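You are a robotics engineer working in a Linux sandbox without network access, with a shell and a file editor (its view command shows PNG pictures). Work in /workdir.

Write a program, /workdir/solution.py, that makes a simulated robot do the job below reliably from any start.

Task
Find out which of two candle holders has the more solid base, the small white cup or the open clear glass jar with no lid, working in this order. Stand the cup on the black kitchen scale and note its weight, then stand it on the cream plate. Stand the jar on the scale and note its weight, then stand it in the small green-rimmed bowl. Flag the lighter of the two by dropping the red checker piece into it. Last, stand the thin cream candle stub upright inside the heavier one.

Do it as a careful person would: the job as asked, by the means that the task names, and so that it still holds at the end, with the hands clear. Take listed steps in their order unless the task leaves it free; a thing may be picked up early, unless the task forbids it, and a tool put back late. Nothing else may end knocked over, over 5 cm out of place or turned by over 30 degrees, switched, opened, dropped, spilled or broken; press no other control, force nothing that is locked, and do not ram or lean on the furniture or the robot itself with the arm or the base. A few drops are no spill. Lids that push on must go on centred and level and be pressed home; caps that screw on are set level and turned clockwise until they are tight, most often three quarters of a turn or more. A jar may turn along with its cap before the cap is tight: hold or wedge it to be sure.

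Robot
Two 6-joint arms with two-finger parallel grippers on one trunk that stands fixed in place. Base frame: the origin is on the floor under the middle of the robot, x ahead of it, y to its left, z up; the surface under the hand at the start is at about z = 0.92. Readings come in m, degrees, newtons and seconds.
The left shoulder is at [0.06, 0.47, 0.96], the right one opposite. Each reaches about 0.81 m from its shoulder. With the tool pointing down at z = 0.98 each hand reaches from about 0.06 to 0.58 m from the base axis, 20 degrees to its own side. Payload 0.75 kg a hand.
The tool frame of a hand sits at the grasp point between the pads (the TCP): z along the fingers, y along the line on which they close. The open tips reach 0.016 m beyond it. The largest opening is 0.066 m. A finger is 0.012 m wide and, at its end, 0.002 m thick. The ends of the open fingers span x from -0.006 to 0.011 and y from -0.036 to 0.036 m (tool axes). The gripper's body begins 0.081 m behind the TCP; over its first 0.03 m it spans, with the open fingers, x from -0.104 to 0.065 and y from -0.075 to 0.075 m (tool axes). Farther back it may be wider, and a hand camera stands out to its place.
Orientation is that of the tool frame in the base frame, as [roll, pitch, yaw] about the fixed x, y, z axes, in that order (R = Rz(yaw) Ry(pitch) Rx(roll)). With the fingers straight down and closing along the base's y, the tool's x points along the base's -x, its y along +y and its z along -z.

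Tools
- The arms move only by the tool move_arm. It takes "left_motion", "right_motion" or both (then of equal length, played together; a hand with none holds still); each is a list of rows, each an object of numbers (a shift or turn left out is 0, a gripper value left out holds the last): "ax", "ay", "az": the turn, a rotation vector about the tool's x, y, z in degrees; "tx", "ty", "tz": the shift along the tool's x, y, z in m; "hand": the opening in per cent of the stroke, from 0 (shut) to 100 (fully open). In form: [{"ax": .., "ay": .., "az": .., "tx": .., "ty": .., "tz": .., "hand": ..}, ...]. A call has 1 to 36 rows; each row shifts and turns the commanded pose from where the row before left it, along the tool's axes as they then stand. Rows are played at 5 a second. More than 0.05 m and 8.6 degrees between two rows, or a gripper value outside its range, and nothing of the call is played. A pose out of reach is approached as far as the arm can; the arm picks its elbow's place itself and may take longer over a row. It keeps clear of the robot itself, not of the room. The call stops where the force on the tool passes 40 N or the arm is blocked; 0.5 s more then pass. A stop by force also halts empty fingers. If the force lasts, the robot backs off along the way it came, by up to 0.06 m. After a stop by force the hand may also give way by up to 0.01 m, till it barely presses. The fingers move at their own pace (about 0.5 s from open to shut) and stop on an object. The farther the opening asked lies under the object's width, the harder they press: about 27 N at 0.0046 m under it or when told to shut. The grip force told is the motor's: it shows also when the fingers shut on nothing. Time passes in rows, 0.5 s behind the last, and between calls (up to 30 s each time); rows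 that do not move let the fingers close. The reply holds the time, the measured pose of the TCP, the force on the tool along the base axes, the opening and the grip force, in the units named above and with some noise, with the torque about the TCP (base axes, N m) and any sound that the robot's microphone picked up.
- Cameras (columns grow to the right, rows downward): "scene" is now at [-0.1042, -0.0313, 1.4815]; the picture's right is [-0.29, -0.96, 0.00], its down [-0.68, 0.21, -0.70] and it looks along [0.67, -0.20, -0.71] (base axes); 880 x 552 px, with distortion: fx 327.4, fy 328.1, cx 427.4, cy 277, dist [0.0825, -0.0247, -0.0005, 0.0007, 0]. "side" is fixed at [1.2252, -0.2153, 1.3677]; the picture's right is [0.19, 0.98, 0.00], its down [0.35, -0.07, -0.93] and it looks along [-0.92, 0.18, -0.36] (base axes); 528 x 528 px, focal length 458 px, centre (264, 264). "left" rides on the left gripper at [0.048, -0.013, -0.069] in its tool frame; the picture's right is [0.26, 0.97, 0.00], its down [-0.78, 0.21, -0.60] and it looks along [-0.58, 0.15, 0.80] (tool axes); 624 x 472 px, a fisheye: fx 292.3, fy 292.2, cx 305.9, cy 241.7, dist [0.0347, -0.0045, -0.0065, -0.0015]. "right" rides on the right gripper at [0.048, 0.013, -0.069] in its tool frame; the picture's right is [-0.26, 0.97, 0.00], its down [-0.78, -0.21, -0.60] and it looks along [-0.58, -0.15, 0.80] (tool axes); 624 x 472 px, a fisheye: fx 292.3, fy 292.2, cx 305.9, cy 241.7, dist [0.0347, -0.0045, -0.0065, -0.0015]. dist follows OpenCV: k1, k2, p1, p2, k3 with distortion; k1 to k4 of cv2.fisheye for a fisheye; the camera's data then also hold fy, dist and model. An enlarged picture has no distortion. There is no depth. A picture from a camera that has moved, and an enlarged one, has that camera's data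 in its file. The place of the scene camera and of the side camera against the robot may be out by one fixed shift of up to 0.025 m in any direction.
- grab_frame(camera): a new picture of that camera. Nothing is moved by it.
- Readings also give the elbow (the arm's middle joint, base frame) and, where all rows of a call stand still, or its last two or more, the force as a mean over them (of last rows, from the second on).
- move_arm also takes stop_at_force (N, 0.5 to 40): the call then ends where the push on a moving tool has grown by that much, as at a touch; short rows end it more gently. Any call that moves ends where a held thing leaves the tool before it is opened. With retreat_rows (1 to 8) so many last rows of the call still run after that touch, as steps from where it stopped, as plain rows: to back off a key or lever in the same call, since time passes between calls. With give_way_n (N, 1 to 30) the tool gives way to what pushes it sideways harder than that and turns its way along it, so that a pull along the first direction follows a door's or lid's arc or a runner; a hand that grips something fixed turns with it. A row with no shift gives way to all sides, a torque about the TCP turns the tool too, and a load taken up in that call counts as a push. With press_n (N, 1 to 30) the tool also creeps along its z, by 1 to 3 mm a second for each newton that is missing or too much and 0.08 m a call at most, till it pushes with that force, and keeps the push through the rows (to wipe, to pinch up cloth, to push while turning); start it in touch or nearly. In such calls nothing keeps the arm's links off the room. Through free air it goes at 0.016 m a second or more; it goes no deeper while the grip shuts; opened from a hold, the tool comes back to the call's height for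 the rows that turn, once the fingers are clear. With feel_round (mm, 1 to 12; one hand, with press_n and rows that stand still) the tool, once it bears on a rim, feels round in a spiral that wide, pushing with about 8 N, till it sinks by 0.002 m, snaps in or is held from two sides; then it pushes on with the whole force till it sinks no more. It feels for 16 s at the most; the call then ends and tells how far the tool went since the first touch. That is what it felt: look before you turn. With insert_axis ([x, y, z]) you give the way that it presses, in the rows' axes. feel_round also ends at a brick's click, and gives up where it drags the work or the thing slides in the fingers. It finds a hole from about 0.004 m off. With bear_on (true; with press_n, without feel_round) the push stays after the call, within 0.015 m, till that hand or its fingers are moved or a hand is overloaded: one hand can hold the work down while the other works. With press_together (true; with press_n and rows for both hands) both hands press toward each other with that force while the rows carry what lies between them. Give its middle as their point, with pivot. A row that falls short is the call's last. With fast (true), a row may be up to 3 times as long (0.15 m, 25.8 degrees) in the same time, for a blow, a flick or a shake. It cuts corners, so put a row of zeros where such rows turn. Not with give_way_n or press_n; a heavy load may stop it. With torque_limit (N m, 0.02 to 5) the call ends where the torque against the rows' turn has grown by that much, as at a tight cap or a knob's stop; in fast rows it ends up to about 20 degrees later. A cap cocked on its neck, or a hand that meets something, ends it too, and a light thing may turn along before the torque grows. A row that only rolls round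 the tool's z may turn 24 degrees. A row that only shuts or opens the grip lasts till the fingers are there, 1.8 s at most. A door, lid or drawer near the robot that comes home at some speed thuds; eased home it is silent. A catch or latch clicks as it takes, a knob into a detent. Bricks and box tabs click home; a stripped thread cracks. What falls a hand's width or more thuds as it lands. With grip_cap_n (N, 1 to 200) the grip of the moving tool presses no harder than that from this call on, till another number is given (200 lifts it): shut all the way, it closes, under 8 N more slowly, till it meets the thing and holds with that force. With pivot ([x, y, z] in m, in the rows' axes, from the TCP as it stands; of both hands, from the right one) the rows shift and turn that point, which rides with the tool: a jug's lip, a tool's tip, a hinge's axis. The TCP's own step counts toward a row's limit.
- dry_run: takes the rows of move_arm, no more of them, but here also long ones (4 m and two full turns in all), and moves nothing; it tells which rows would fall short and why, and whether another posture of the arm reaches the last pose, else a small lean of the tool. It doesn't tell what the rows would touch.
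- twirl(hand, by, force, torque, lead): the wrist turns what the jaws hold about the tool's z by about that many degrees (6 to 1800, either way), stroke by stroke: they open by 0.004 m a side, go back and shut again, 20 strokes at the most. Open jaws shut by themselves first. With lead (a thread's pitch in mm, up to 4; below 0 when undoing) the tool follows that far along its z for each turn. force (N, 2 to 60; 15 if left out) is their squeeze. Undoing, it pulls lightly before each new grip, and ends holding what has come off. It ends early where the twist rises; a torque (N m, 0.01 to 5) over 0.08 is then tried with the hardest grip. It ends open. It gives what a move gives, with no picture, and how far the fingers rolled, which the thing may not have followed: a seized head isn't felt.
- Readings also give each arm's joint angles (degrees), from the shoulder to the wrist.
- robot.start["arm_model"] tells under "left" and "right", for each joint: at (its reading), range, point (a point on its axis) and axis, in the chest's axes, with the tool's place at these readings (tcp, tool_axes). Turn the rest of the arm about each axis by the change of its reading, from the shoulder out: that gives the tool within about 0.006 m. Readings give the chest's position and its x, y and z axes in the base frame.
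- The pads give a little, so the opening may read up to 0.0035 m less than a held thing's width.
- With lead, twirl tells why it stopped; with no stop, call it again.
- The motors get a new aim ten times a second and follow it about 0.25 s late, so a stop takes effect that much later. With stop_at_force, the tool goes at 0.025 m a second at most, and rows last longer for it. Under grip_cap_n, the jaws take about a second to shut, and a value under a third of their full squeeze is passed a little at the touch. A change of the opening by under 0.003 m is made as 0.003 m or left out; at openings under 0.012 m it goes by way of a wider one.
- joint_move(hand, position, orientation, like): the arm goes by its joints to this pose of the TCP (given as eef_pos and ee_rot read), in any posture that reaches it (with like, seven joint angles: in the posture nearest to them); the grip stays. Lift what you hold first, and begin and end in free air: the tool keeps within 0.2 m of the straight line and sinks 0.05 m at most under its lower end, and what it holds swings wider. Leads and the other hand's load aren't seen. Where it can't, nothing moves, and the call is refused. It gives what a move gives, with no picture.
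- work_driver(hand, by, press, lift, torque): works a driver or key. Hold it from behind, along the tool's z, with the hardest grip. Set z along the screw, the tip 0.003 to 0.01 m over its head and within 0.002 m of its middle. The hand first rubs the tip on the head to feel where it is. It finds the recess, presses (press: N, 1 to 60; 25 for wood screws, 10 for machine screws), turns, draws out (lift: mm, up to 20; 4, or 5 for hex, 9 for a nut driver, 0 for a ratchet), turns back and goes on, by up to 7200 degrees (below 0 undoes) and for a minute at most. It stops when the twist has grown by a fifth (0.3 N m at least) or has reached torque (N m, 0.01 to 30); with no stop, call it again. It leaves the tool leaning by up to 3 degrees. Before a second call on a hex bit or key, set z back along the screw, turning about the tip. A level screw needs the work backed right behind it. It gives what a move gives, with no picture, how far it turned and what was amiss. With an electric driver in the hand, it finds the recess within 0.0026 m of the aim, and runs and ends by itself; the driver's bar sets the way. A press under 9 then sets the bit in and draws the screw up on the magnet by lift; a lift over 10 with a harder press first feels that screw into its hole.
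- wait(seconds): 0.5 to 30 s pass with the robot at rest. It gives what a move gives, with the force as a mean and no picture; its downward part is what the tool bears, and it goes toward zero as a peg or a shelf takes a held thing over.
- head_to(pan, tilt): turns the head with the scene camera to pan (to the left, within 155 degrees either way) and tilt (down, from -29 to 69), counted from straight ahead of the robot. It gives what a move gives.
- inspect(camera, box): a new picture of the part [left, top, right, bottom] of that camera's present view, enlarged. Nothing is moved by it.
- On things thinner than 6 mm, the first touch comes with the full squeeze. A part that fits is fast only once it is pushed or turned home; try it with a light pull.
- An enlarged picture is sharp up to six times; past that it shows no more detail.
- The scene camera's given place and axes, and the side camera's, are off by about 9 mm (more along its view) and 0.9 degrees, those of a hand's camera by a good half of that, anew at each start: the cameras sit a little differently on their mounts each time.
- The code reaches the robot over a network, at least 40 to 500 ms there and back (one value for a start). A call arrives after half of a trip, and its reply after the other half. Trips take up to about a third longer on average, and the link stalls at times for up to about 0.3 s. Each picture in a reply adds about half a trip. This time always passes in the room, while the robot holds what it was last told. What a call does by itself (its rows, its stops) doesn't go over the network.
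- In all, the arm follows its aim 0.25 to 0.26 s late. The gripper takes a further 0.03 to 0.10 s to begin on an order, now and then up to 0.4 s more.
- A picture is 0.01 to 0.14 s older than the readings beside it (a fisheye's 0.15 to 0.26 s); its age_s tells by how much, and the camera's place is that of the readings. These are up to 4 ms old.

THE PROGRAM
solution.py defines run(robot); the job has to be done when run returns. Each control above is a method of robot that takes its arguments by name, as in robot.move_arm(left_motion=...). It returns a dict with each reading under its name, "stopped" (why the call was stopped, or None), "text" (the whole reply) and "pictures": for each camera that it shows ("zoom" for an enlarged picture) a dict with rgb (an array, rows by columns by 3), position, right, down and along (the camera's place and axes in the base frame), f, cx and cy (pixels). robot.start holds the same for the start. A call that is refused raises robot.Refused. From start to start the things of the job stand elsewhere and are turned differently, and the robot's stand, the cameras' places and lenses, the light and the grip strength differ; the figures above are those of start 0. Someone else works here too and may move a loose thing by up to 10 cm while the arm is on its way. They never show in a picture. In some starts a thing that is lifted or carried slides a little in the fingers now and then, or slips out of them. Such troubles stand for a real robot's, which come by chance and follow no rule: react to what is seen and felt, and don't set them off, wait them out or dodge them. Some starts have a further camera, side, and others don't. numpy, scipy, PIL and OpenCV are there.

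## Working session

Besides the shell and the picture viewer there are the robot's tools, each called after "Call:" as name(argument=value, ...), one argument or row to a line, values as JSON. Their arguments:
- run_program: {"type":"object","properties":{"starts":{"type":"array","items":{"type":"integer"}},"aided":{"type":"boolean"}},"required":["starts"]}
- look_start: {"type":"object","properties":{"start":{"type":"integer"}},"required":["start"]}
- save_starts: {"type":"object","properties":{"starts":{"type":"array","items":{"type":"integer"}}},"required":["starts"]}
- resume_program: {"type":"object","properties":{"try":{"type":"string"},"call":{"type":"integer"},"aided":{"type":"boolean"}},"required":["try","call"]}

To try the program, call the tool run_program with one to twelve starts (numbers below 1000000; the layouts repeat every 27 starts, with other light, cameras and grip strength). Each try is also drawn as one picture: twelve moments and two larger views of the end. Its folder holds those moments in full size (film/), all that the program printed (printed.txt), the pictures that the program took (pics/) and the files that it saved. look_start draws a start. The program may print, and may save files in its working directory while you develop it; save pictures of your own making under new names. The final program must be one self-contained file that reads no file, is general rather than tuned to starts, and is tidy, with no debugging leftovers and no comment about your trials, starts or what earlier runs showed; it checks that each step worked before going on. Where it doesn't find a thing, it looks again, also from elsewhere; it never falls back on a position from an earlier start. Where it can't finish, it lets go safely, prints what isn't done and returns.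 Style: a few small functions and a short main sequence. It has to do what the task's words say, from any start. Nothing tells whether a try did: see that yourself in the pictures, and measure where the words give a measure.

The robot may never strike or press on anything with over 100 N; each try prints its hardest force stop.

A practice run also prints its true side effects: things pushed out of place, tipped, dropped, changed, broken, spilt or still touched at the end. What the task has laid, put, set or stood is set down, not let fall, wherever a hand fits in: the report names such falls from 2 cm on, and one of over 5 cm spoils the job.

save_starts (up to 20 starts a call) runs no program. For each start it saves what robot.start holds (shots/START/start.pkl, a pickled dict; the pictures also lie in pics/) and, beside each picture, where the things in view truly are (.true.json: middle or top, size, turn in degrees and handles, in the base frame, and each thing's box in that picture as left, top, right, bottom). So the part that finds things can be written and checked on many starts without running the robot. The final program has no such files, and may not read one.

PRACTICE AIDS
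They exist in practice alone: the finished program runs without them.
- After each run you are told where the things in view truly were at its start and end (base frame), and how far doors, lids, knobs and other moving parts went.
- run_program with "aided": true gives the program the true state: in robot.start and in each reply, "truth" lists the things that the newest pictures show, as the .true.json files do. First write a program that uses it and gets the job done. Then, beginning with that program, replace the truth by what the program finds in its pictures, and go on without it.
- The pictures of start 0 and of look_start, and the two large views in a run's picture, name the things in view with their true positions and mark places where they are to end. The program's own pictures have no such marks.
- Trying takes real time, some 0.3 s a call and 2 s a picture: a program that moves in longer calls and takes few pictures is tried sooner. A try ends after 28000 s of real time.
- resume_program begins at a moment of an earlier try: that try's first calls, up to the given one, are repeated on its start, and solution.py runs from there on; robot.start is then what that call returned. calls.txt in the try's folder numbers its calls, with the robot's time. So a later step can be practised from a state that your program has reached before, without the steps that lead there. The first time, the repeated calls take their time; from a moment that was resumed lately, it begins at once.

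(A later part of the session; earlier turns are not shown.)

```bash
cd /workdir; mkdir -p dev; cat > dev/common.py <<'E'
import pickle, json, glob, os
import numpy as np, cv2
def load(s):
    return pickle.load(open(f'/workdir/shots/{s}/start.pkl','rb'))
def truth(s):
    T={}
    for f in sorted(glob.glob(f'/workdir/shots/{s}/pics/*.true.json')):
        cam=os.path.basename(f)[4:].split('.')[0]
        for t in json.load(open(f))['things']:
            d=T.setdefault(t['name'],dict(t)); d.setdefault('boxes',{})
            if 'box' in t: d['boxes'][cam]=t['box']
    return T
E
python3 - <<'E'
import sys; sys.path.insert(0,'dev')
from common import *
names=set()
for s in range(40):
    T=truth(s); names|=set(T)
print(names)
for n in sorted(names):
    print('==',n)
    for s in range(30):
        T=truth(s)
        if n in T:
            t=T[n]; print(s,t.get('centre',t.get('top')),t.get('size'),t.get('yaw'),t.get('tilt'),t.get('foot_top_z'),t.get('handles'),list(t['boxes']))
        else: print(s,'-')
E
```

```text
{'egg scale pan', 'kitchen scale', 'candle stub', 'egg scale', 'espresso cup', 'side plate', 'checker', 'kitchen scale tare button', 'mason jar', 'pudding basin', 'kitchen scale pan'}
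== candle stub
0 [0.306, 0.188, 0.952] [0.019, 0.018, 0.064] 101.0 0 [0.92, 0.984] None ['left', 'right', 'scene', 'side']
1 [0.339, 0.238, 0.952] [0.019, 0.018, 0.064] 165.0 0 [0.92, 0.984] None ['left', 'right', 'scene', 'side']
2 [0.294, 0.109, 0.952] [0.019, 0.018, 0.064] -124.0 0 [0.92, 0.984] None ['left', 'right', 'scene', 'side']
3 [0.245, 0.163, 0.952] [0.019, 0.018, 0.064] 67.0 0 [0.92, 0.984] None ['left', 'right', 'scene', 'side']
4 [0.295, 0.129, 0.952] [0.019, 0.018, 0.064] 107.0 0 [0.92, 0.984] None ['left', 'right', 'scene', 'side']
5 [0.3, 0.125, 0.952] [0.019, 0.018, 0.064] 149.0 0 [0.92, 0.984] None ['left', 'right', 'scene', 'side']
6 [0.256, 0.253, 0.952] [0.019, 0.018, 0.064] -168.0 0 [0.92, 0.984] None ['left', 'scene', 'side']
7 [0.248, 0.175, 0.952] [0.019, 0.018, 0.064] 45.0 0 [0.92, 0.984] None ['left', 'right', 'scene', 'side']
8 [0.254, 0.288, 0.952] [0.019, 0.018, 0.064] -2.0 0 [0.92, 0.984] None ['left', 'scene', 'side']
9 [0.304, 0.056, 0.952] [0.019, 0.018, 0.064] 127.0 0 [0.92, 0.984] None ['left', 'right', 'scene', 'side']
10 [0.289, 0.237, 0.952] [0.019, 0.018, 0.064] 145.0 0 [0.92, 0.984] None ['left', 'scene', 'side']
11 [0.358, 0.103, 0.952] [0.019, 0.018, 0.064] -129.0 0 [0.92, 0.984] None ['left', 'right', 'scene', 'side']
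12 [0.313, 0.052, 0.952] [0.019, 0.018, 0.064] 7.0 0 [0.92, 0.984] None ['left', 'right', 'scene', 'side']
13 [0.291, 0.218, 0.952] [0.019, 0.018, 0.064] 108.0 0 [0.92, 0.984] None ['left', 'scene', 'side']
14 [0.246, 0.247, 0.952] [0.019, 0.018, 0.064] -163.0 0 [0.92, 0.984] None ['left', 'right', 'scene', 'side']
15 [0.251, 0.104, 0.952] [0.019, 0.018, 0.064] 70.0 0 [0.92, 0.984] None ['left', 'right', 'scene', 'side']
16 [0.3, 0.203, 0.952] [0.019, 0.018, 0.064] -167.0 0 [0.92, 0.984] None ['left', 'right', 'scene', 'side']
17 [0.326, 0.044, 0.952] [0.019, 0.018, 0.064] -169.0 0 [0.92, 0.984] None ['left', 'right', 'scene', 'side']
18 [0.446, 0.042, 0.952] [0.019, 0.018, 0.064] -107.0 0 [0.92, 0.984] None ['left', 'scene', 'side']
19 [0.254, 0.253, 0.952] [0.019, 0.018, 0.064] 120.0 0 [0.92, 0.984] None ['left', 'scene', 'side']
20 [0.33, 0.068, 0.952] [0.019, 0.018, 0.064] 72.0 0 [0.92, 0.984] None ['left', 'right', 'scene', 'side']
21 [0.248, 0.195, 0.952] [0.019, 0.018, 0.064] 77.0 0 [0.92, 0.984] None ['left', 'right', 'scene', 'side']
22 [0.293, 0.215, 0.952] [0.019, 0.018, 0.064] 67.0 0 [0.92, 0.984] None ['left', 'right', 'scene', 'side']
23 [0.32, 0.124, 0.952] [0.019, 0.018, 0.064] -27.0 0 [0.92, 0.984] None ['left', 'right', 'scene', 'side']
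24 [0.321, 0.174, 0.952] [0.019, 0.018, 0.064] 1.0 0 [0.92, 0.984] None ['left', 'right', 'scene', 'side']
25 [0.272, 0.275, 0.952] [0.019, 0.018, 0.064] -35.0 0 [0.92, 0.984] None ['left', 'scene', 'side']
26 [0.28, 0.16, 0.952] [0.019, 0.018, 0.064] 112.0 0 [0.92, 0.984] None ['left', 'right', 'scene', 'side']
27 [0.306, 0.188, 0.952] [0.019, 0.018, 0.064] 101.0 0 [0.92, 0.984] None ['left', 'right', 'scene', 'side']
28 [0.339, 0.238, 0.952] [0.019, 0.018, 0.064] 165.0 0 [0.92, 0.984] None ['left', 'right', 'scene', 'side']
29 [0.294, 0.109, 0.952] [0.019, 0.018, 0.064] -124.0 0 [0.92, 0.984] None ['left', 'right', 'scene', 'side']
== checker
0 [0.318, -0.41, 0.924] [0.03, 0.029, 0.009] -27.0 0 [0.92, 0.929] None ['right', 'scene', 'side']
1 [0.311, -0.239, 0.924] [0.03, 0.029, 0.009] 92.0 0 [0.92, 0.929] None ['right', 'scene', 'side']
2 [0.291, -0.237, 0.924] [0.03, 0.029, 0.009] 64.0 0 [0.92, 0.929] None ['right', 'scene', 'side']
3 [0.293, -0.315, 0.924] [0.03, 0.029, 0.009] -150.0 0 [0.92, 0.929] None ['right', 'scene', 'side']
4 [0.32, -0.221, 0.924] [0.03, 0.029, 0.009] -78.0 0 [0.92, 0.929] None ['right', 'scene', 'side']
5 [0.359, -0.249, 0.924] [0.03, 0.029, 0.009] 134.0 0 [0.92, 0.929] None ['right', 'scene', 'side']
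6 [0.291, -0.103, 0.924] [0.03, 0.029, 0.009] 125.0 0 [0.92, 0.929] None ['left', 'right', 'scene', 'side']
7 [0.271, -0.292, 0.924] [0.03, 0.029, 0.009] -28.0 0 [0.92, 0.929] None ['right', 'scene', 'side']
8 [0.287, -0.192, 0.924] [0.03, 0.029, 0.009] 140.0 0 [0.92, 0.929] None ['right', 'scene', 'side']
9 [0.267, -0.291, 0.924] [0.03, 0.029, 0.009] -37.0 0 [0.92, 0.929] None ['right', 'scene', 'side']
10 [0.262, -0.236, 0.924] [0.03, 0.029, 0.009] 49.0 0 [0.92, 0.929] None ['right', 'scene', 'side']
11 [0.321, -0.293, 0.924] [0.03, 0.029, 0.009] 38.0 0 [0.92, 0.929] None ['right', 'scene', 'side']
12 [0.486, -0.204, 0.924] [0.03, 0.029, 0.009] 90.0 0 [0.92, 0.929] None ['right', 'scene', 'side']
13 [0.308, -0.24, 0.924] [0.03, 0.029, 0.009] 163.0 0 [0.92, 0.929] None ['right', 'scene', 'side']
14 [0.262, -0.197, 0.924] [0.03, 0.029, 0.009] 49.0 0 [0.92, 0.929] None ['right', 'scene', 'side']
15 [0.295, -0.254, 0.924] [0.03, 0.029, 0.009] -85.0 0 [0.92, 0.929] None ['right', 'scene', 'side']
16 [0.323, -0.146, 0.924] [0.03, 0.029, 0.009] -127.0 0 [0.92, 0.929] None ['right', 'scene', 'side']
17 [0.422, -0.209, 0.924] [0.03, 0.029, 0.009] 116.0 0 [0.92, 0.929] None ['right', 'scene', 'side']
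18 [0.367, -0.2, 0.924] [0.03, 0.029, 0.009] -115.0 0 [0.92, 0.929] None ['right', 'scene', 'side']
19 [0.294, -0.297, 0.924] [0.03, 0.029, 0.009] -45.0 0 [0.92, 0.929] None ['right', 'scene', 'side']
20 [0.338, -0.354, 0.924] [0.03, 0.029, 0.009] -114.0 0 [0.92, 0.929] None ['right', 'scene', 'side']
21 [0.319, -0.158, 0.924] [0.03, 0.029, 0.009] 54.0 0 [0.92, 0.929] None ['right', 'scene', 'side']
22 [0.316, -0.213, 0.924] [0.03, 0.029, 0.009] -116.0 0 [0.92, 0.929] None ['right', 'scene', 'side']
23 [0.311, -0.305, 0.924] [0.03, 0.029, 0.009] 50.0 0 [0.92, 0.929] None ['right', 'scene', 'side']
24 [0.308, -0.234, 0.924] [0.03, 0.029, 0.009] -157.0 0 [0.92, 0.929] None ['right', 'scene', 'side']
25 [0.25, -0.149, 0.924] [0.03, 0.029, 0.009] 34.0 0 [0.92, 0.929] None ['right', 'scene', 'side']
26 [0.266, -0.225, 0.924] [0.03, 0.029, 0.009] -80.0 0 [0.92, 0.929] None ['right', 'scene', 'side']
27 [0.318, -0.41, 0.924] [0.03, 0.029, 0.009] -27.0 0 [0.92, 0.929] None ['right', 'scene', 'side']
28 [0.311, -0.239, 0.924] [0.03, 0.029, 0.009] 92.0 0 [0.92, 0.929] None ['right', 'scene', 'side']
29 [0.291, -0.237, 0.924] [0.03, 0.029, 0.009] 64.0 0 [0.92, 0.929] None ['right', 'scene', 'side']
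== egg scale
0 [0.42, 0.3, 0.962] [0.17, 0.07, 0.085] 0.0 0 [0.92, 1.005] None ['left', 'right', 'scene', 'side']
1 [0.47, 0.35, 0.962] [0.17, 0.07, 0.085] 0.0 0 [0.92, 1.005] None ['left', 'right', 'scene', 'side']
2 [0.47, 0.35, 0.962] [0.17, 0.07, 0.085] 0.0 0 [0.92, 1.005] None ['left', 'right', 'scene', 'side']
3 [0.42, 0.4, 0.962] [0.17, 0.07, 0.085] 0.0 0 [0.92, 1.005] None ['left', 'right', 'scene', 'side']
4 [0.42, 0.4, 0.962] [0.17, 0.07, 0.085] 0.0 0 [0.92, 1.005] None ['left', 'right', 'scene', 'side']
5 [0.47, 0.35, 0.962] [0.17, 0.07, 0.085] 0.0 0 [0.92, 1.005] None ['left', 'right', 'scene', 'side']
6 [0.42, 0.45, 0.962] [0.17, 0.07, 0.085] 0.0 0 [0.92, 1.005] None ['left', 'scene', 'side']
7 [0.42, 0.4, 0.962] [0.17, 0.07, 0.085] 0.0 0 [0.92, 1.005] None ['left', 'right', 'scene', 'side']
8 [0.42, 0.4, 0.962] [0.17, 0.07, 0.085] 0.0 0 [0.92, 1.005] None ['left', 'scene', 'side']
9 [0.42, 0.3, 0.962] [0.17, 0.07, 0.085] 0.0 0 [0.92, 1.005] None ['left', 'right', 'scene', 'side']
10 [0.42, 0.4, 0.962] [0.17, 0.07, 0.085] 0.0 0 [0.92, 1.005] None ['left', 'scene', 'side']
11 [0.47, 0.25, 0.962] [0.17, 0.07, 0.085] 0.0 0 [0.92, 1.005] None ['left', 'right', 'scene', 'side']
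12 [0.47, 0.35, 0.962] [0.17, 0.07, 0.085] 0.0 0 [0.92, 1.005] None ['left', 'right', 'scene', 'side']
13 [0.42, 0.45, 0.962] [0.17, 0.07, 0.085] 0.0 0 [0.92, 1.005] None ['left', 'scene', 'side']
14 [0.42, 0.4, 0.962] [0.17, 0.07, 0.085] 0.0 0 [0.92, 1.005] None ['left', 'right', 'scene', 'side']
15 [0.42, 0.4, 0.962] [0.17, 0.07, 0.085] 0.0 0 [0.92, 1.005] None ['left', 'right', 'scene', 'side']
16 [0.42, 0.4, 0.962] [0.17, 0.07, 0.085] 0.0 0 [0.92, 1.005] None ['left', 'right', 'scene', 'side']
17 [0.47, 0.35, 0.962] [0.17, 0.07, 0.085] 0.0 0 [0.92, 1.005] None ['left', 'right', 'scene', 'side']
18 [0.47, 0.35, 0.962] [0.17, 0.07, 0.085] 0.0 0 [0.92, 1.005] None ['left', 'right', 'scene', 'side']
19 [0.42, 0.4, 0.962] [0.17, 0.07, 0.085] 0.0 0 [0.92, 1.005] None ['left', 'scene', 'side']
20 [0.47, 0.35, 0.962] [0.17, 0.07, 0.085] 0.0 0 [0.92, 1.005] None ['left', 'right', 'scene', 'side']
21 [0.42, 0.4, 0.962] [0.17, 0.07, 0.085] 0.0 0 [0.92, 1.005] None ['left', 'right', 'scene', 'side']
22 [0.42, 0.4, 0.962] [0.17, 0.07, 0.085] 0.0 0 [0.92, 1.005] None ['left', 'right', 'scene', 'side']
23 [0.47, 0.35, 0.962] [0.17, 0.07, 0.085] 0.0 0 [0.92, 1.005] None ['left', 'right', 'scene', 'side']
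24 [0.42, 0.4, 0.962] [0.17, 0.07, 0.085] 0.0 0 [0.92, 1.005] None ['left', 'right', 'scene', 'side']
25 [0.42, 0.4, 0.962] [0.17, 0.07, 0.085] 0.0 0 [0.92, 1.005] None ['left', 'scene', 'side']
26 [0.42, 0.4, 0.962] [0.17, 0.07, 0.085] 0.0 0 [0.92, 1.005] None ['left', 'scene', 'side']
27 [0.42, 0.3, 0.962] [0.17, 0.07, 0.085] 0.0 0 [0.92, 1.005] None ['left', 'right', 'scene', 'side']
28 [0.47, 0.35, 0.962] [0.17, 0.07, 0.085] 0.0 0 [0.92, 1.005] None ['left', 'right', 'scene', 'side']
29 [0.47, 0.35, 0.962] [0.17, 0.07, 0.085] 0.0 0 [0.92, 1.005] None ['left', 'right', 'scene', 'side']
== egg scale pan
0 [0.468, 0.3, 0.967] None None None None None ['right', 'scene', 'side']
1 [0.518, 0.35, 0.967] None None None None None ['left', 'scene', 'side']
2 [0.518, 0.35, 0.967] None None None None None ['right', 'scene', 'side']
3 [0.468, 0.4, 0.967] None None None None None ['left', 'right', 'scene', 'side']
4 [0.468, 0.4, 0.967] None None None None None ['left', 'scene', 'side']
5 [0.518, 0.35, 0.967] None None None None None ['left', 'scene', 'side']
6 [0.468, 0.45, 0.967] None None None None None ['scene', 'side']
7 [0.468, 0.4, 0.967] None None None None None ['left', 'scene', 'side']
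8 [0.468, 0.4, 0.967] None None None None None ['left', 'scene', 'side']
9 [0.468, 0.3, 0.967] None None None None None ['right', 'scene', 'side']
10 [0.468, 0.4, 0.967] None None None None None ['left', 'scene', 'side']
11 [0.518, 0.25, 0.967] None None None None None ['scene', 'side']
12 [0.518, 0.35, 0.967] None None None None None ['left', 'right', 'scene', 'side']
13 [0.468, 0.45, 0.967] None None None None None ['left', 'scene', 'side']
14 [0.468, 0.4, 0.967] None None None None None ['left', 'right', 'scene', 'side']
15 [0.468, 0.4, 0.967] None None None None None ['left', 'right', 'scene', 'side']
16 [0.468, 0.4, 0.967] None None None None None ['left', 'right', 'scene', 'side']
17 [0.518, 0.35, 0.967] None None None None None ['left', 'right', 'scene', 'side']
18 [0.518, 0.35, 0.967] None None None None None ['scene', 'side']
19 [0.468, 0.4, 0.967] None None None None None ['left', 'scene', 'side']
20 [0.518, 0.35, 0.967] None None None None None ['left', 'right', 'scene', 'side']
21 [0.468, 0.4, 0.967] None None None None None ['left', 'scene', 'side']
22 [0.468, 0.4, 0.967] None None None None None ['left', 'right', 'scene', 'side']
23 [0.518, 0.35, 0.967] None None None None None ['left', 'right', 'scene', 'side']
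24 [0.468, 0.4, 0.967] None None None None None ['left', 'right', 'scene', 'side']
25 [0.468, 0.4, 0.967] None None None None None ['left', 'scene', 'side']
26 [0.468, 0.4, 0.967] None None None None None ['left', 'scene', 'side']
27 [0.468, 0.3, 0.967] None None None None None ['right', 'scene', 'side']
28 [0.518, 0.35, 0.967] None None None None None ['left', 'scene', 'side']
29 [0.518, 0.35, 0.967] None None None None None ['left', 'right', 'scene', 'side']
== espresso cup
0 [0.549, -0.08, 0.949] [0.101, 0.062, 0.058] 0.0 0 [0.92, 0.978] [[0.592, -0.08, 0.953]] ['scene', 'side']
1 [0.675, -0.097, 0.949] [0.101, 0.062, 0.058] 40.0 0 [0.92, 0.978] [[0.708, -0.069, 0.953]] ['right', 'scene', 'side']
2 [0.599, -0.03, 0.949] [0.101, 0.062, 0.058] 0.0 0 [0.92, 0.978] [[0.642, -0.03, 0.953]] ['left', 'right', 'scene', 'side']
3 [0.58, -0.063, 0.949] [0.101, 0.062, 0.058] -120.0 0 [0.92, 0.978] [[0.558, -0.101, 0.953]] ['left', 'right', 'scene', 'side']
4 [0.566, -0.029, 0.949] [0.101, 0.062, 0.058] -2.0 0 [0.92, 0.978] [[0.609, -0.03, 0.953]] ['left', 'right', 'scene', 'side']
5 [0.599, -0.03, 0.949] [0.101, 0.062, 0.058] 0.0 0 [0.92, 0.978] [[0.642, -0.03, 0.953]] ['right', 'scene', 'side']
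6 [0.549, 0.07, 0.949] [0.101, 0.062, 0.058] 0.0 0 [0.92, 0.978] [[0.592, 0.07, 0.953]] ['left', 'right', 'scene', 'side']
7 [0.655, -0.073, 0.949] [0.101, 0.062, 0.058] -32.0 0 [0.92, 0.978] [[0.692, -0.096, 0.953]] ['right', 'scene', 'side']
8 [0.549, 0.02, 0.949] [0.101, 0.062, 0.058] 0.0 0 [0.92, 0.978] [[0.592, 0.02, 0.953]] ['scene', 'side']
9 [0.549, -0.08, 0.949] [0.101, 0.062, 0.058] 0.0 0 [0.92, 0.978] [[0.592, -0.08, 0.953]] ['left', 'scene', 'side']
10 [0.549, 0.02, 0.949] [0.101, 0.062, 0.058] 0.0 0 [0.92, 0.978] [[0.592, 0.02, 0.953]] ['right', 'scene', 'side']
11 [0.599, -0.13, 0.949] [0.101, 0.062, 0.058] 0.0 0 [0.92, 0.978] [[0.642, -0.13, 0.953]] ['right', 'scene', 'side']
12 [0.599, -0.03, 0.949] [0.101, 0.062, 0.058] 0.0 0 [0.92, 0.978] [[0.642, -0.03, 0.953]] ['left', 'scene', 'side']
13 [0.549, 0.07, 0.949] [0.101, 0.062, 0.058] 0.0 0 [0.92, 0.978] [[0.592, 0.07, 0.953]] ['scene', 'side']
14 [0.549, 0.02, 0.949] [0.101, 0.062, 0.058] 0.0 0 [0.92, 0.978] [[0.592, 0.02, 0.953]] ['right', 'scene', 'side']
15 [0.625, -0.038, 0.949] [0.101, 0.062, 0.058] 180.0 0 [0.92, 0.978] [[0.582, -0.038, 0.953]] ['left', 'right', 'scene', 'side']
16 [0.582, -0.048, 0.949] [0.101, 0.062, 0.058] -62.0 0 [0.92, 0.978] [[0.602, -0.087, 0.953]] ['right', 'scene', 'side']
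17 [0.599, -0.03, 0.949] [0.101, 0.062, 0.058] 0.0 0 [0.92, 0.978] [[0.642, -0.03, 0.953]] ['left', 'scene', 'side']
18 [0.599, -0.03, 0.949] [0.101, 0.062, 0.058] 0.0 0 [0.92, 0.978] [[0.642, -0.03, 0.953]] ['left', 'right', 'scene', 'side']
19 [0.572, -0.024, 0.949] [0.101, 0.062, 0.058] -1.0 0 [0.92, 0.978] [[0.615, -0.025, 0.953]] ['scene', 'side']
20 [0.599, -0.03, 0.949] [0.101, 0.062, 0.058] 0.0 0 [0.92, 0.978] [[0.642, -0.03, 0.953]] ['right', 'scene', 'side']
21 [0.549, 0.02, 0.949] [0.101, 0.062, 0.058] 0.0 0 [0.92, 0.978] [[0.592, 0.02, 0.953]] ['left', 'right', 'scene', 'side']
22 [0.549, 0.02, 0.949] [0.101, 0.062, 0.058] 0.0 0 [0.92, 0.978] [[0.592, 0.02, 0.953]] ['left', 'right', 'scene', 'side']
23 [0.599, -0.03, 0.949] [0.101, 0.062, 0.058] 0.0 0 [0.92, 0.978] [[0.642, -0.03, 0.953]] ['left', 'scene', 'side']
24 [0.549, 0.02, 0.949] [0.101, 0.062, 0.058] 0.0 0 [0.92, 0.978] [[0.592, 0.02, 0.953]] ['left', 'right', 'scene', 'side']
25 [0.549, 0.02, 0.949] [0.101, 0.062, 0.058] 0.0 0 [0.92, 0.978] [[0.592, 0.02, 0.953]] ['scene', 'side']
26 [0.587, -0.041, 0.949] [0.101, 0.062, 0.058] -178.0 0 [0.92, 0.978] [[0.544, -0.042, 0.953]] ['scene', 'side']
27 [0.549, -0.08, 0.949] [0.101, 0.062, 0.058] 0.0 0 [0.92, 0.978] [[0.592, -0.08, 0.953]] ['left', 'right', 'scene', 'side']
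< truncated lines 155-174 >
...t', 'scene', 'side']
17 [0.42, -0.07, 0.929] [0.17, 0.22, 0.018] -90.0 0 [0.92, 0.938] None ['left', 'right', 'scene', 'side']
18 [0.42, -0.07, 0.929] [0.17, 0.22, 0.018] -90.0 0 [0.92, 0.938] None ['left', 'right', 'scene', 'side']
19 -
20 [0.42, -0.07, 0.929] [0.17, 0.22, 0.018] -90.0 0 [0.92, 0.938] None ['left', 'right', 'scene', 'side']
21 [0.37, -0.02, 0.929] [0.17, 0.22, 0.018] -90.0 0 [0.92, 0.938] None ['left', 'right', 'scene', 'side']
22 [0.37, -0.02, 0.929] [0.17, 0.22, 0.018] -90.0 0 [0.92, 0.938] None ['left', 'right', 'scene', 'side']
23 [0.42, -0.07, 0.929] [0.17, 0.22, 0.018] -90.0 0 [0.92, 0.938] None ['left', 'right', 'scene', 'side']
24 [0.37, -0.02, 0.929] [0.17, 0.22, 0.018] -90.0 0 [0.92, 0.938] None ['left', 'right', 'scene', 'side']
25 -
26 [0.37, -0.02, 0.929] [0.17, 0.22, 0.018] -90.0 0 [0.92, 0.938] None ['left', 'right', 'scene', 'side']
27 [0.37, -0.12, 0.929] [0.17, 0.22, 0.018] -90.0 0 [0.92, 0.938] None ['left', 'right', 'scene', 'side']
28 [0.42, -0.07, 0.929] [0.17, 0.22, 0.018] -90.0 0 [0.92, 0.938] None ['left', 'right', 'scene', 'side']
29 [0.42, -0.07, 0.929] [0.17, 0.22, 0.018] -90.0 0 [0.92, 0.938] None ['left', 'right', 'scene', 'side']
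== kitchen scale pan
0 [0.388, -0.12, 0.938] [0.146, 0.14] -90.0 None None None []
1 [0.438, -0.07, 0.938] [0.146, 0.14] -90.0 None None None []
2 [0.438, -0.07, 0.938] [0.146, 0.14] -90.0 None None None []
3 [0.388, -0.02, 0.938] [0.146, 0.14] -90.0 None None None []
4 [0.388, -0.02, 0.938] [0.146, 0.14] -90.0 None None None []
5 [0.438, -0.07, 0.938] [0.146, 0.14] -90.0 None None None []
6 [0.388, 0.03, 0.938] [0.146, 0.14] -90.0 None None None []
7 [0.388, -0.02, 0.938] [0.146, 0.14] -90.0 None None None []
8 [0.388, -0.02, 0.938] [0.146, 0.14] -90.0 None None None []
9 [0.388, -0.12, 0.938] [0.146, 0.14] -90.0 None None None []
10 [0.388, -0.02, 0.938] [0.146, 0.14] -90.0 None None None []
11 [0.438, -0.17, 0.938] [0.146, 0.14] -90.0 None None None []
12 [0.438, -0.07, 0.938] [0.146, 0.14] -90.0 None None None []
13 [0.388, 0.03, 0.938] [0.146, 0.14] -90.0 None None None []
14 [0.388, -0.02, 0.938] [0.146, 0.14] -90.0 None None None []
15 [0.388, -0.02, 0.938] [0.146, 0.14] -90.0 None None None []
16 [0.388, -0.02, 0.938] [0.146, 0.14] -90.0 None None None []
17 [0.438, -0.07, 0.938] [0.146, 0.14] -90.0 None None None []
18 [0.438, -0.07, 0.938] [0.146, 0.14] -90.0 None None None []
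19 [0.388, -0.02, 0.938] [0.146, 0.14] -90.0 None None None []
20 [0.438, -0.07, 0.938] [0.146, 0.14] -90.0 None None None []
21 [0.388, -0.02, 0.938] [0.146, 0.14] -90.0 None None None []
22 [0.388, -0.02, 0.938] [0.146, 0.14] -90.0 None None None []
23 [0.438, -0.07, 0.938] [0.146, 0.14] -90.0 None None None []
24 [0.388, -0.02, 0.938] [0.146, 0.14] -90.0 None None None []
25 [0.388, -0.02, 0.938] [0.146, 0.14] -90.0 None None None []
26 [0.388, -0.02, 0.938] [0.146, 0.14] -90.0 None None None []
27 [0.388, -0.12, 0.938] [0.146, 0.14] -90.0 None None None []
28 [0.438, -0.07, 0.938] [0.146, 0.14] -90.0 None None None []
29 [0.438, -0.07, 0.938] [0.146, 0.14] -90.0 None None None []
== kitchen scale tare button
0 [0.284, -0.175, 0.939] None None None None [[0.284, -0.175, 0.941]] ['right', 'scene']
1 [0.334, -0.125, 0.939] None None None None [[0.334, -0.125, 0.941]] ['right', 'scene', 'side']
2 [0.334, -0.125, 0.939] None None None None [[0.334, -0.125, 0.941]] ['right', 'scene', 'side']
3 [0.284, -0.075, 0.939] None None None None [[0.284, -0.075, 0.941]] ['right', 'scene', 'side']
4 [0.284, -0.075, 0.939] None None None None [[0.284, -0.075, 0.941]] ['right', 'scene', 'side']
5 [0.334, -0.125, 0.939] None None None None [[0.334, -0.125, 0.941]] ['right', 'scene', 'side']
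6 [0.284, -0.025, 0.939] None None None None [[0.284, -0.025, 0.941]] ['left', 'scene', 'side']
7 [0.284, -0.075, 0.939] None None None None [[0.284, -0.075, 0.941]] ['right', 'scene']
8 -
9 [0.284, -0.175, 0.939] None None None None [[0.284, -0.175, 0.941]] ['right', 'scene', 'side']
10 [0.284, -0.075, 0.939] None None None None [[0.284, -0.075, 0.941]] ['right', 'scene']
11 [0.334, -0.225, 0.939] None None None None [[0.334, -0.225, 0.941]] ['right', 'scene', 'side']
12 [0.334, -0.125, 0.939] None None None None [[0.334, -0.125, 0.941]] ['right', 'scene', 'side']
13 -
14 [0.284, -0.075, 0.939] None None None None [[0.284, -0.075, 0.941]] ['right', 'scene']
15 [0.284, -0.075, 0.939] None None None None [[0.284, -0.075, 0.941]] ['right', 'scene']
16 [0.284, -0.075, 0.939] None None None None [[0.284, -0.075, 0.941]] ['right', 'scene', 'side']
17 [0.334, -0.125, 0.939] None None None None [[0.334, -0.125, 0.941]] ['right', 'scene', 'side']
18 [0.334, -0.125, 0.939] None None None None [[0.334, -0.125, 0.941]] ['right', 'scene', 'side']
19 [0.284, -0.075, 0.939] None None None None [[0.284, -0.075, 0.941]] ['right', 'scene', 'side']
20 [0.334, -0.125, 0.939] None None None None [[0.334, -0.125, 0.941]] ['right', 'scene', 'side']
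21 [0.284, -0.075, 0.939] None None None None [[0.284, -0.075, 0.941]] ['right', 'scene', 'side']
22 [0.284, -0.075, 0.939] None None None None [[0.284, -0.075, 0.941]] ['right', 'scene']
23 [0.334, -0.125, 0.939] None None None None [[0.334, -0.125, 0.941]] ['right', 'scene', 'side']
24 [0.284, -0.075, 0.939] None None None None [[0.284, -0.075, 0.941]] ['right', 'scene', 'side']
25 -
26 [0.284, -0.075, 0.939] None None None None [[0.284, -0.075, 0.941]] ['right', 'scene', 'side']
27 [0.284, -0.175, 0.939] None None None None [[0.284, -0.175, 0.941]] ['right', 'scene']
28 [0.334, -0.125, 0.939] None None None None [[0.334, -0.125, 0.941]] ['right', 'scene', 'side']
29 [0.334, -0.125, 0.939] None None None None [[0.334, -0.125, 0.941]] ['right', 'scene', 'side']
== mason jar
0 [0.622, -0.167, 0.964] [0.068, 0.065, 0.089] 14.0 0 [0.92, 1.009] None ['right', 'scene', 'side']
1 [0.637, -0.218, 0.964] [0.068, 0.065, 0.089] 128.0 0 [0.92, 1.009] None ['right', 'scene', 'side']
2 [0.604, -0.132, 0.964] [0.068, 0.065, 0.089] -8.0 0 [0.92, 1.009] None ['left', 'right', 'scene', 'side']
3 [0.564, -0.247, 0.964] [0.068, 0.065, 0.089] 78.0 0 [0.92, 1.009] None ['right', 'scene', 'side']
4 [0.657, -0.151, 0.964] [0.068, 0.065, 0.089] 128.0 0 [0.92, 1.009] None ['right', 'scene', 'side']
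5 [0.669, -0.162, 0.964] [0.068, 0.065, 0.089] -158.0 0 [0.92, 1.009] None ['right', 'scene', 'side']
6 [0.623, -0.146, 0.964] [0.068, 0.065, 0.089] -11.0 0 [0.92, 1.009] None ['scene', 'side']
7 [0.564, -0.229, 0.964] [0.068, 0.065, 0.089] 178.0 0 [0.92, 1.009] None ['right', 'scene', 'side']
8 [0.601, -0.15, 0.964] [0.068, 0.065, 0.089] 106.0 0 [0.92, 1.009] None ['right', 'scene', 'side']
9 [0.645, -0.245, 0.964] [0.068, 0.065, 0.089] -165.0 0 [0.92, 1.009] None ['left', 'right', 'scene', 'side']
10 [0.554, -0.096, 0.964] [0.068, 0.065, 0.089] 33.0 0 [0.92, 1.009] None ['scene', 'side']
11 [0.593, -0.226, 0.964] [0.068, 0.065, 0.089] -55.0 0 [0.92, 1.009] None ['left', 'right', 'scene', 'side']
12 [0.679, -0.254, 0.964] [0.068, 0.065, 0.089] -49.0 0 [0.92, 1.009] None ['right', 'scene', 'side']
13 [0.54, -0.115, 0.964] [0.068, 0.065, 0.089] 150.0 0 [0.92, 1.009] None ['left', 'scene', 'side']
14 [0.551, -0.25, 0.964] [0.068, 0.065, 0.089] -16.0 0 [0.92, 1.009] None ['right', 'scene', 'side']
15 [0.564, -0.248, 0.964] [0.068, 0.065, 0.089] -173.0 0 [0.92, 1.009] None ['right', 'scene', 'side']
16 [0.631, -0.169, 0.964] [0.068, 0.065, 0.089] 139.0 0 [0.92, 1.009] None ['right', 'scene', 'side']
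17 [0.599, -0.188, 0.964] [0.068, 0.065, 0.089] 49.0 0 [0.92, 1.009] None ['left', 'right', 'scene', 'side']
18 [0.54, -0.224, 0.964] [0.068, 0.065, 0.089] 5.0 0 [0.92, 1.009] None ['left', 'right', 'scene', 'side']
19 [0.575, -0.118, 0.964] [0.068, 0.065, 0.089] 47.0 0 [0.92, 1.009] None ['right', 'scene', 'side']
20 [0.662, -0.264, 0.964] [0.068, 0.065, 0.089] 17.0 0 [0.92, 1.009] None ['right', 'scene', 'side']
21 [0.564, -0.158, 0.964] [0.068, 0.065, 0.089] 45.0 0 [0.92, 1.009] None ['right', 'scene', 'side']
22 [0.541, -0.146, 0.964] [0.068, 0.065, 0.089] -144.0 0 [0.92, 1.009] None ['right', 'scene', 'side']
23 [0.611, -0.145, 0.964] [0.068, 0.065, 0.089] -13.0 0 [0.92, 1.009] None ['right', 'scene', 'side']
24 [0.611, -0.078, 0.964] [0.068, 0.065, 0.089] -79.0 0 [0.92, 1.009] None ['left', 'right', 'scene', 'side']
25 [0.559, -0.115, 0.964] [0.068, 0.065, 0.089] 81.0 0 [0.92, 1.009] None ['scene', 'side']
26 [0.617, -0.202, 0.964] [0.068, 0.065, 0.089] 86.0 0 [0.92, 1.009] None ['left', 'right', 'scene', 'side']
27 [0.622, -0.167, 0.964] [0.068, 0.065, 0.089] 14.0 0 [0.92, 1.009] None ['left', 'right', 'scene', 'side']
28 [0.637, -0.218, 0.964] [0.068, 0.065, 0.089] 127.0 0 [0.92, 1.009] None ['right', 'scene', 'side']
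29 [0.604, -0.132, 0.964] [0.068, 0.065, 0.089] -8.0 0 [0.92, 1.009] None ['right', 'scene', 'side']
== pudding basin
0 [0.496, -0.347, 0.943] [0.123, 0.12, 0.045] 59.0 0 [0.92, 0.965] None ['right', 'scene', 'side']
1 [0.527, -0.362, 0.943] [0.123, 0.12, 0.045] 110.0 0 [0.92, 0.965] None ['right', 'scene', 'side']
2 [0.505, -0.37, 0.943] [0.123, 0.12, 0.045] -101.0 0 [0.92, 0.965] None ['right', 'scene', 'side']
3 [0.38, -0.198, 0.943] [0.123, 0.12, 0.045] 26.0 0 [0.92, 0.965] None ['right', 'scene', 'side']
4 [0.484, -0.206, 0.943] [0.123, 0.12, 0.045] -71.0 0 [0.92, 0.965] None ['left', 'right', 'scene', 'side']
5 [0.495, -0.343, 0.943] [0.123, 0.12, 0.045] 60.0 0 [0.92, 0.965] None ['right', 'scene', 'side']
6 [0.405, -0.261, 0.943] [0.123, 0.12, 0.045] -135.0 0 [0.92, 0.965] None ['left', 'right', 'scene', 'side']
7 [0.42, -0.241, 0.943] [0.123, 0.12, 0.045] 68.0 0 [0.92, 0.965] None ['right', 'scene', 'side']
8 [0.423, -0.309, 0.943] [0.123, 0.12, 0.045] 119.0 0 [0.92, 0.965] None ['right', 'scene', 'side']
9 [0.447, -0.347, 0.943] [0.123, 0.12, 0.045] 55.0 0 [0.92, 0.965] None ['right', 'scene', 'side']
10 [0.501, -0.314, 0.943] [0.123, 0.12, 0.045] 9.0 0 [0.92, 0.965] None ['right', 'scene', 'side']
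11 [0.504, -0.474, 0.943] [0.123, 0.12, 0.045] 92.0 0 [0.92, 0.965] None ['right', 'scene', 'side']
12 [0.526, -0.34, 0.943] [0.123, 0.12, 0.045] -115.0 0 [0.92, 0.965] None ['right', 'scene', 'side']
13 [0.455, -0.26, 0.943] [0.123, 0.12, 0.045] -166.0 0 [0.92, 0.965] None ['right', 'scene', 'side']
14 [0.349, -0.316, 0.943] [0.123, 0.12, 0.045] -16.0 0 [0.92, 0.965] None ['right', 'scene', 'side']
15 [0.413, -0.295, 0.943] [0.123, 0.12, 0.045] 37.0 0 [0.92, 0.965] None ['right', 'scene', 'side']
16 [0.465, -0.232, 0.943] [0.123, 0.12, 0.045] -92.0 0 [0.92, 0.965] None ['right', 'scene', 'side']
17 [0.429, -0.348, 0.943] [0.123, 0.12, 0.045] 35.0 0 [0.92, 0.965] None ['right', 'scene', 'side']
18 [0.432, -0.378, 0.943] [0.123, 0.12, 0.045] 85.0 0 [0.92, 0.965] None ['right', 'scene', 'side']
19 [0.532, -0.246, 0.943] [0.123, 0.12, 0.045] 94.0 0 [0.92, 0.965] None ['scene', 'side']
20 [0.491, -0.314, 0.943] [0.123, 0.12, 0.045] 106.0 0 [0.92, 0.965] None ['right', 'scene', 'side']
21 [0.474, -0.326, 0.943] [0.123, 0.12, 0.045] 90.0 0 [0.92, 0.965] None ['right', 'scene', 'side']
22 [0.433, -0.289, 0.943] [0.123, 0.12, 0.045] -81.0 0 [0.92, 0.965] None ['right', 'scene', 'side']
23 [0.603, -0.297, 0.943] [0.123, 0.12, 0.045] -106.0 0 [0.92, 0.965] None ['left', 'right', 'scene', 'side']
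24 [0.554, -0.245, 0.943] [0.123, 0.12, 0.045] 148.0 0 [0.92, 0.965] None ['right', 'scene', 'side']
25 [0.443, -0.249, 0.943] [0.123, 0.12, 0.045] -19.0 0 [0.92, 0.965] None ['right', 'scene', 'side']
26 [0.44, -0.257, 0.943] [0.123, 0.12, 0.045] 21.0 0 [0.92, 0.965] None ['right', 'scene', 'side']
27 [0.496, -0.347, 0.943] [0.123, 0.12, 0.045] 59.0 0 [0.92, 0.965] None ['right', 'scene', 'side']
28 [0.527, -0.362, 0.943] [0.123, 0.12, 0.045] 110.0 0 [0.92, 0.965] None ['right', 'scene', 'side']
29 [0.505, -0.37, 0.943] [0.123, 0.12, 0.045] -101.0 0 [0.92, 0.965] None ['right', 'scene', 'side']
== side plate
0 [0.461, 0.125, 0.932] [0.2, 0.2, 0.024] 99.0 0 [0.92, 0.944] None ['left', 'right', 'scene', 'side']
1 [0.492, 0.182, 0.932] [0.2, 0.2, 0.024] -7.0 0 [0.92, 0.944] None ['left', 'right', 'scene', 'side']
2 [0.45, 0.17, 0.932] [0.2, 0.2, 0.024] 100.0 0 [0.92, 0.944] None ['left', 'right', 'scene', 'side']
3 [0.43, 0.2, 0.932] [0.2, 0.2, 0.024] -82.0 0 [0.92, 0.944] None ['left', 'right', 'scene', 'side']
4 [0.433, 0.233, 0.932] [0.2, 0.2, 0.024] -180.0 0 [0.92, 0.944] None ['left', 'right', 'scene', 'side']
5 [0.49, 0.15, 0.932] [0.2, 0.2, 0.024] -92.0 0 [0.92, 0.944] None ['left', 'right', 'scene', 'side']
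6 [0.431, 0.264, 0.932] [0.2, 0.2, 0.024] 2.0 0 [0.92, 0.944] None ['left', 'scene', 'side']
7 [0.43, 0.242, 0.932] [0.2, 0.2, 0.024] -2.0 0 [0.92, 0.944] None ['left', 'right', 'scene', 'side']
8 [0.461, 0.23, 0.932] [0.2, 0.2, 0.024] 176.0 0 [0.92, 0.944] None ['left', 'scene', 'side']
9 [0.44, 0.1, 0.932] [0.2, 0.2, 0.024] -92.0 0 [0.92, 0.944] None ['left', 'right', 'scene', 'side']
10 [0.434, 0.221, 0.932] [0.2, 0.2, 0.024] 95.0 0 [0.92, 0.944] None ['left', 'scene', 'side']
11 [0.49, 0.05, 0.932] [0.2, 0.2, 0.024] -92.0 0 [0.92, 0.944] None ['left', 'right', 'scene', 'side']
12 [0.494, 0.18, 0.932] [0.2, 0.2, 0.024] -81.0 0 [0.92, 0.944] None ['left', 'right', 'scene', 'side']
13 [0.476, 0.27, 0.932] [0.2, 0.2, 0.024] -88.0 0 [0.92, 0.944] None ['left', 'scene', 'side']
14 [0.44, 0.2, 0.932] [0.2, 0.2, 0.024] -92.0 0 [0.92, 0.944] None ['left', 'right', 'scene', 'side']
15 [0.44, 0.2, 0.932] [0.2, 0.2, 0.024] -92.0 0 [0.92, 0.944] None ['left', 'right', 'scene', 'side']
16 [0.44, 0.2, 0.932] [0.2, 0.2, 0.024] -92.0 0 [0.92, 0.944] None ['left', 'right', 'scene', 'side']
17 [0.395, 0.193, 0.932] [0.2, 0.2, 0.024] -96.0 0 [0.92, 0.944] None ['left', 'right', 'scene', 'side']
18 [0.472, 0.197, 0.932] [0.2, 0.2, 0.024] -90.0 0 [0.92, 0.944] None ['left', 'right', 'scene', 'side']
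19 [0.436, 0.226, 0.932] [0.2, 0.2, 0.024] -2.0 0 [0.92, 0.944] None ['left', 'right', 'scene', 'side']
20 [0.527, 0.176, 0.932] [0.2, 0.2, 0.024] 178.0 0 [0.92, 0.944] None ['left', 'right', 'scene', 'side']
21 [0.43, 0.221, 0.932] [0.2, 0.2, 0.024] 82.0 0 [0.92, 0.944] None ['left', 'right', 'scene', 'side']
22 [0.431, 0.218, 0.932] [0.2, 0.2, 0.024] -174.0 0 [0.92, 0.944] None ['left', 'right', 'scene', 'side']
23 [0.471, 0.186, 0.932] [0.2, 0.2, 0.024] 100.0 0 [0.92, 0.944] None ['left', 'right', 'scene', 'side']
24 [0.454, 0.221, 0.932] [0.2, 0.2, 0.024] -86.0 0 [0.92, 0.944] None ['left', 'right', 'scene', 'side']
25 [0.439, 0.24, 0.932] [0.2, 0.2, 0.024] -98.0 0 [0.92, 0.944] None ['left', 'scene', 'side']
26 [0.432, 0.212, 0.932] [0.2, 0.2, 0.024] -173.0 0 [0.92, 0.944] None ['left', 'right', 'scene', 'side']
27 [0.461, 0.125, 0.932] [0.2, 0.2, 0.024] 99.0 0 [0.92, 0.944] None ['left', 'right', 'scene', 'side']
28 [0.492, 0.182, 0.932] [0.2, 0.2, 0.024] -7.0 0 [0.92, 0.944] None ['left', 'right', 'scene', 'side']
29 [0.45, 0.17, 0.932] [0.2, 0.2, 0.024] 100.0 0 [0.92, 0.944] None ['left', 'right', 'scene', 'side']
```

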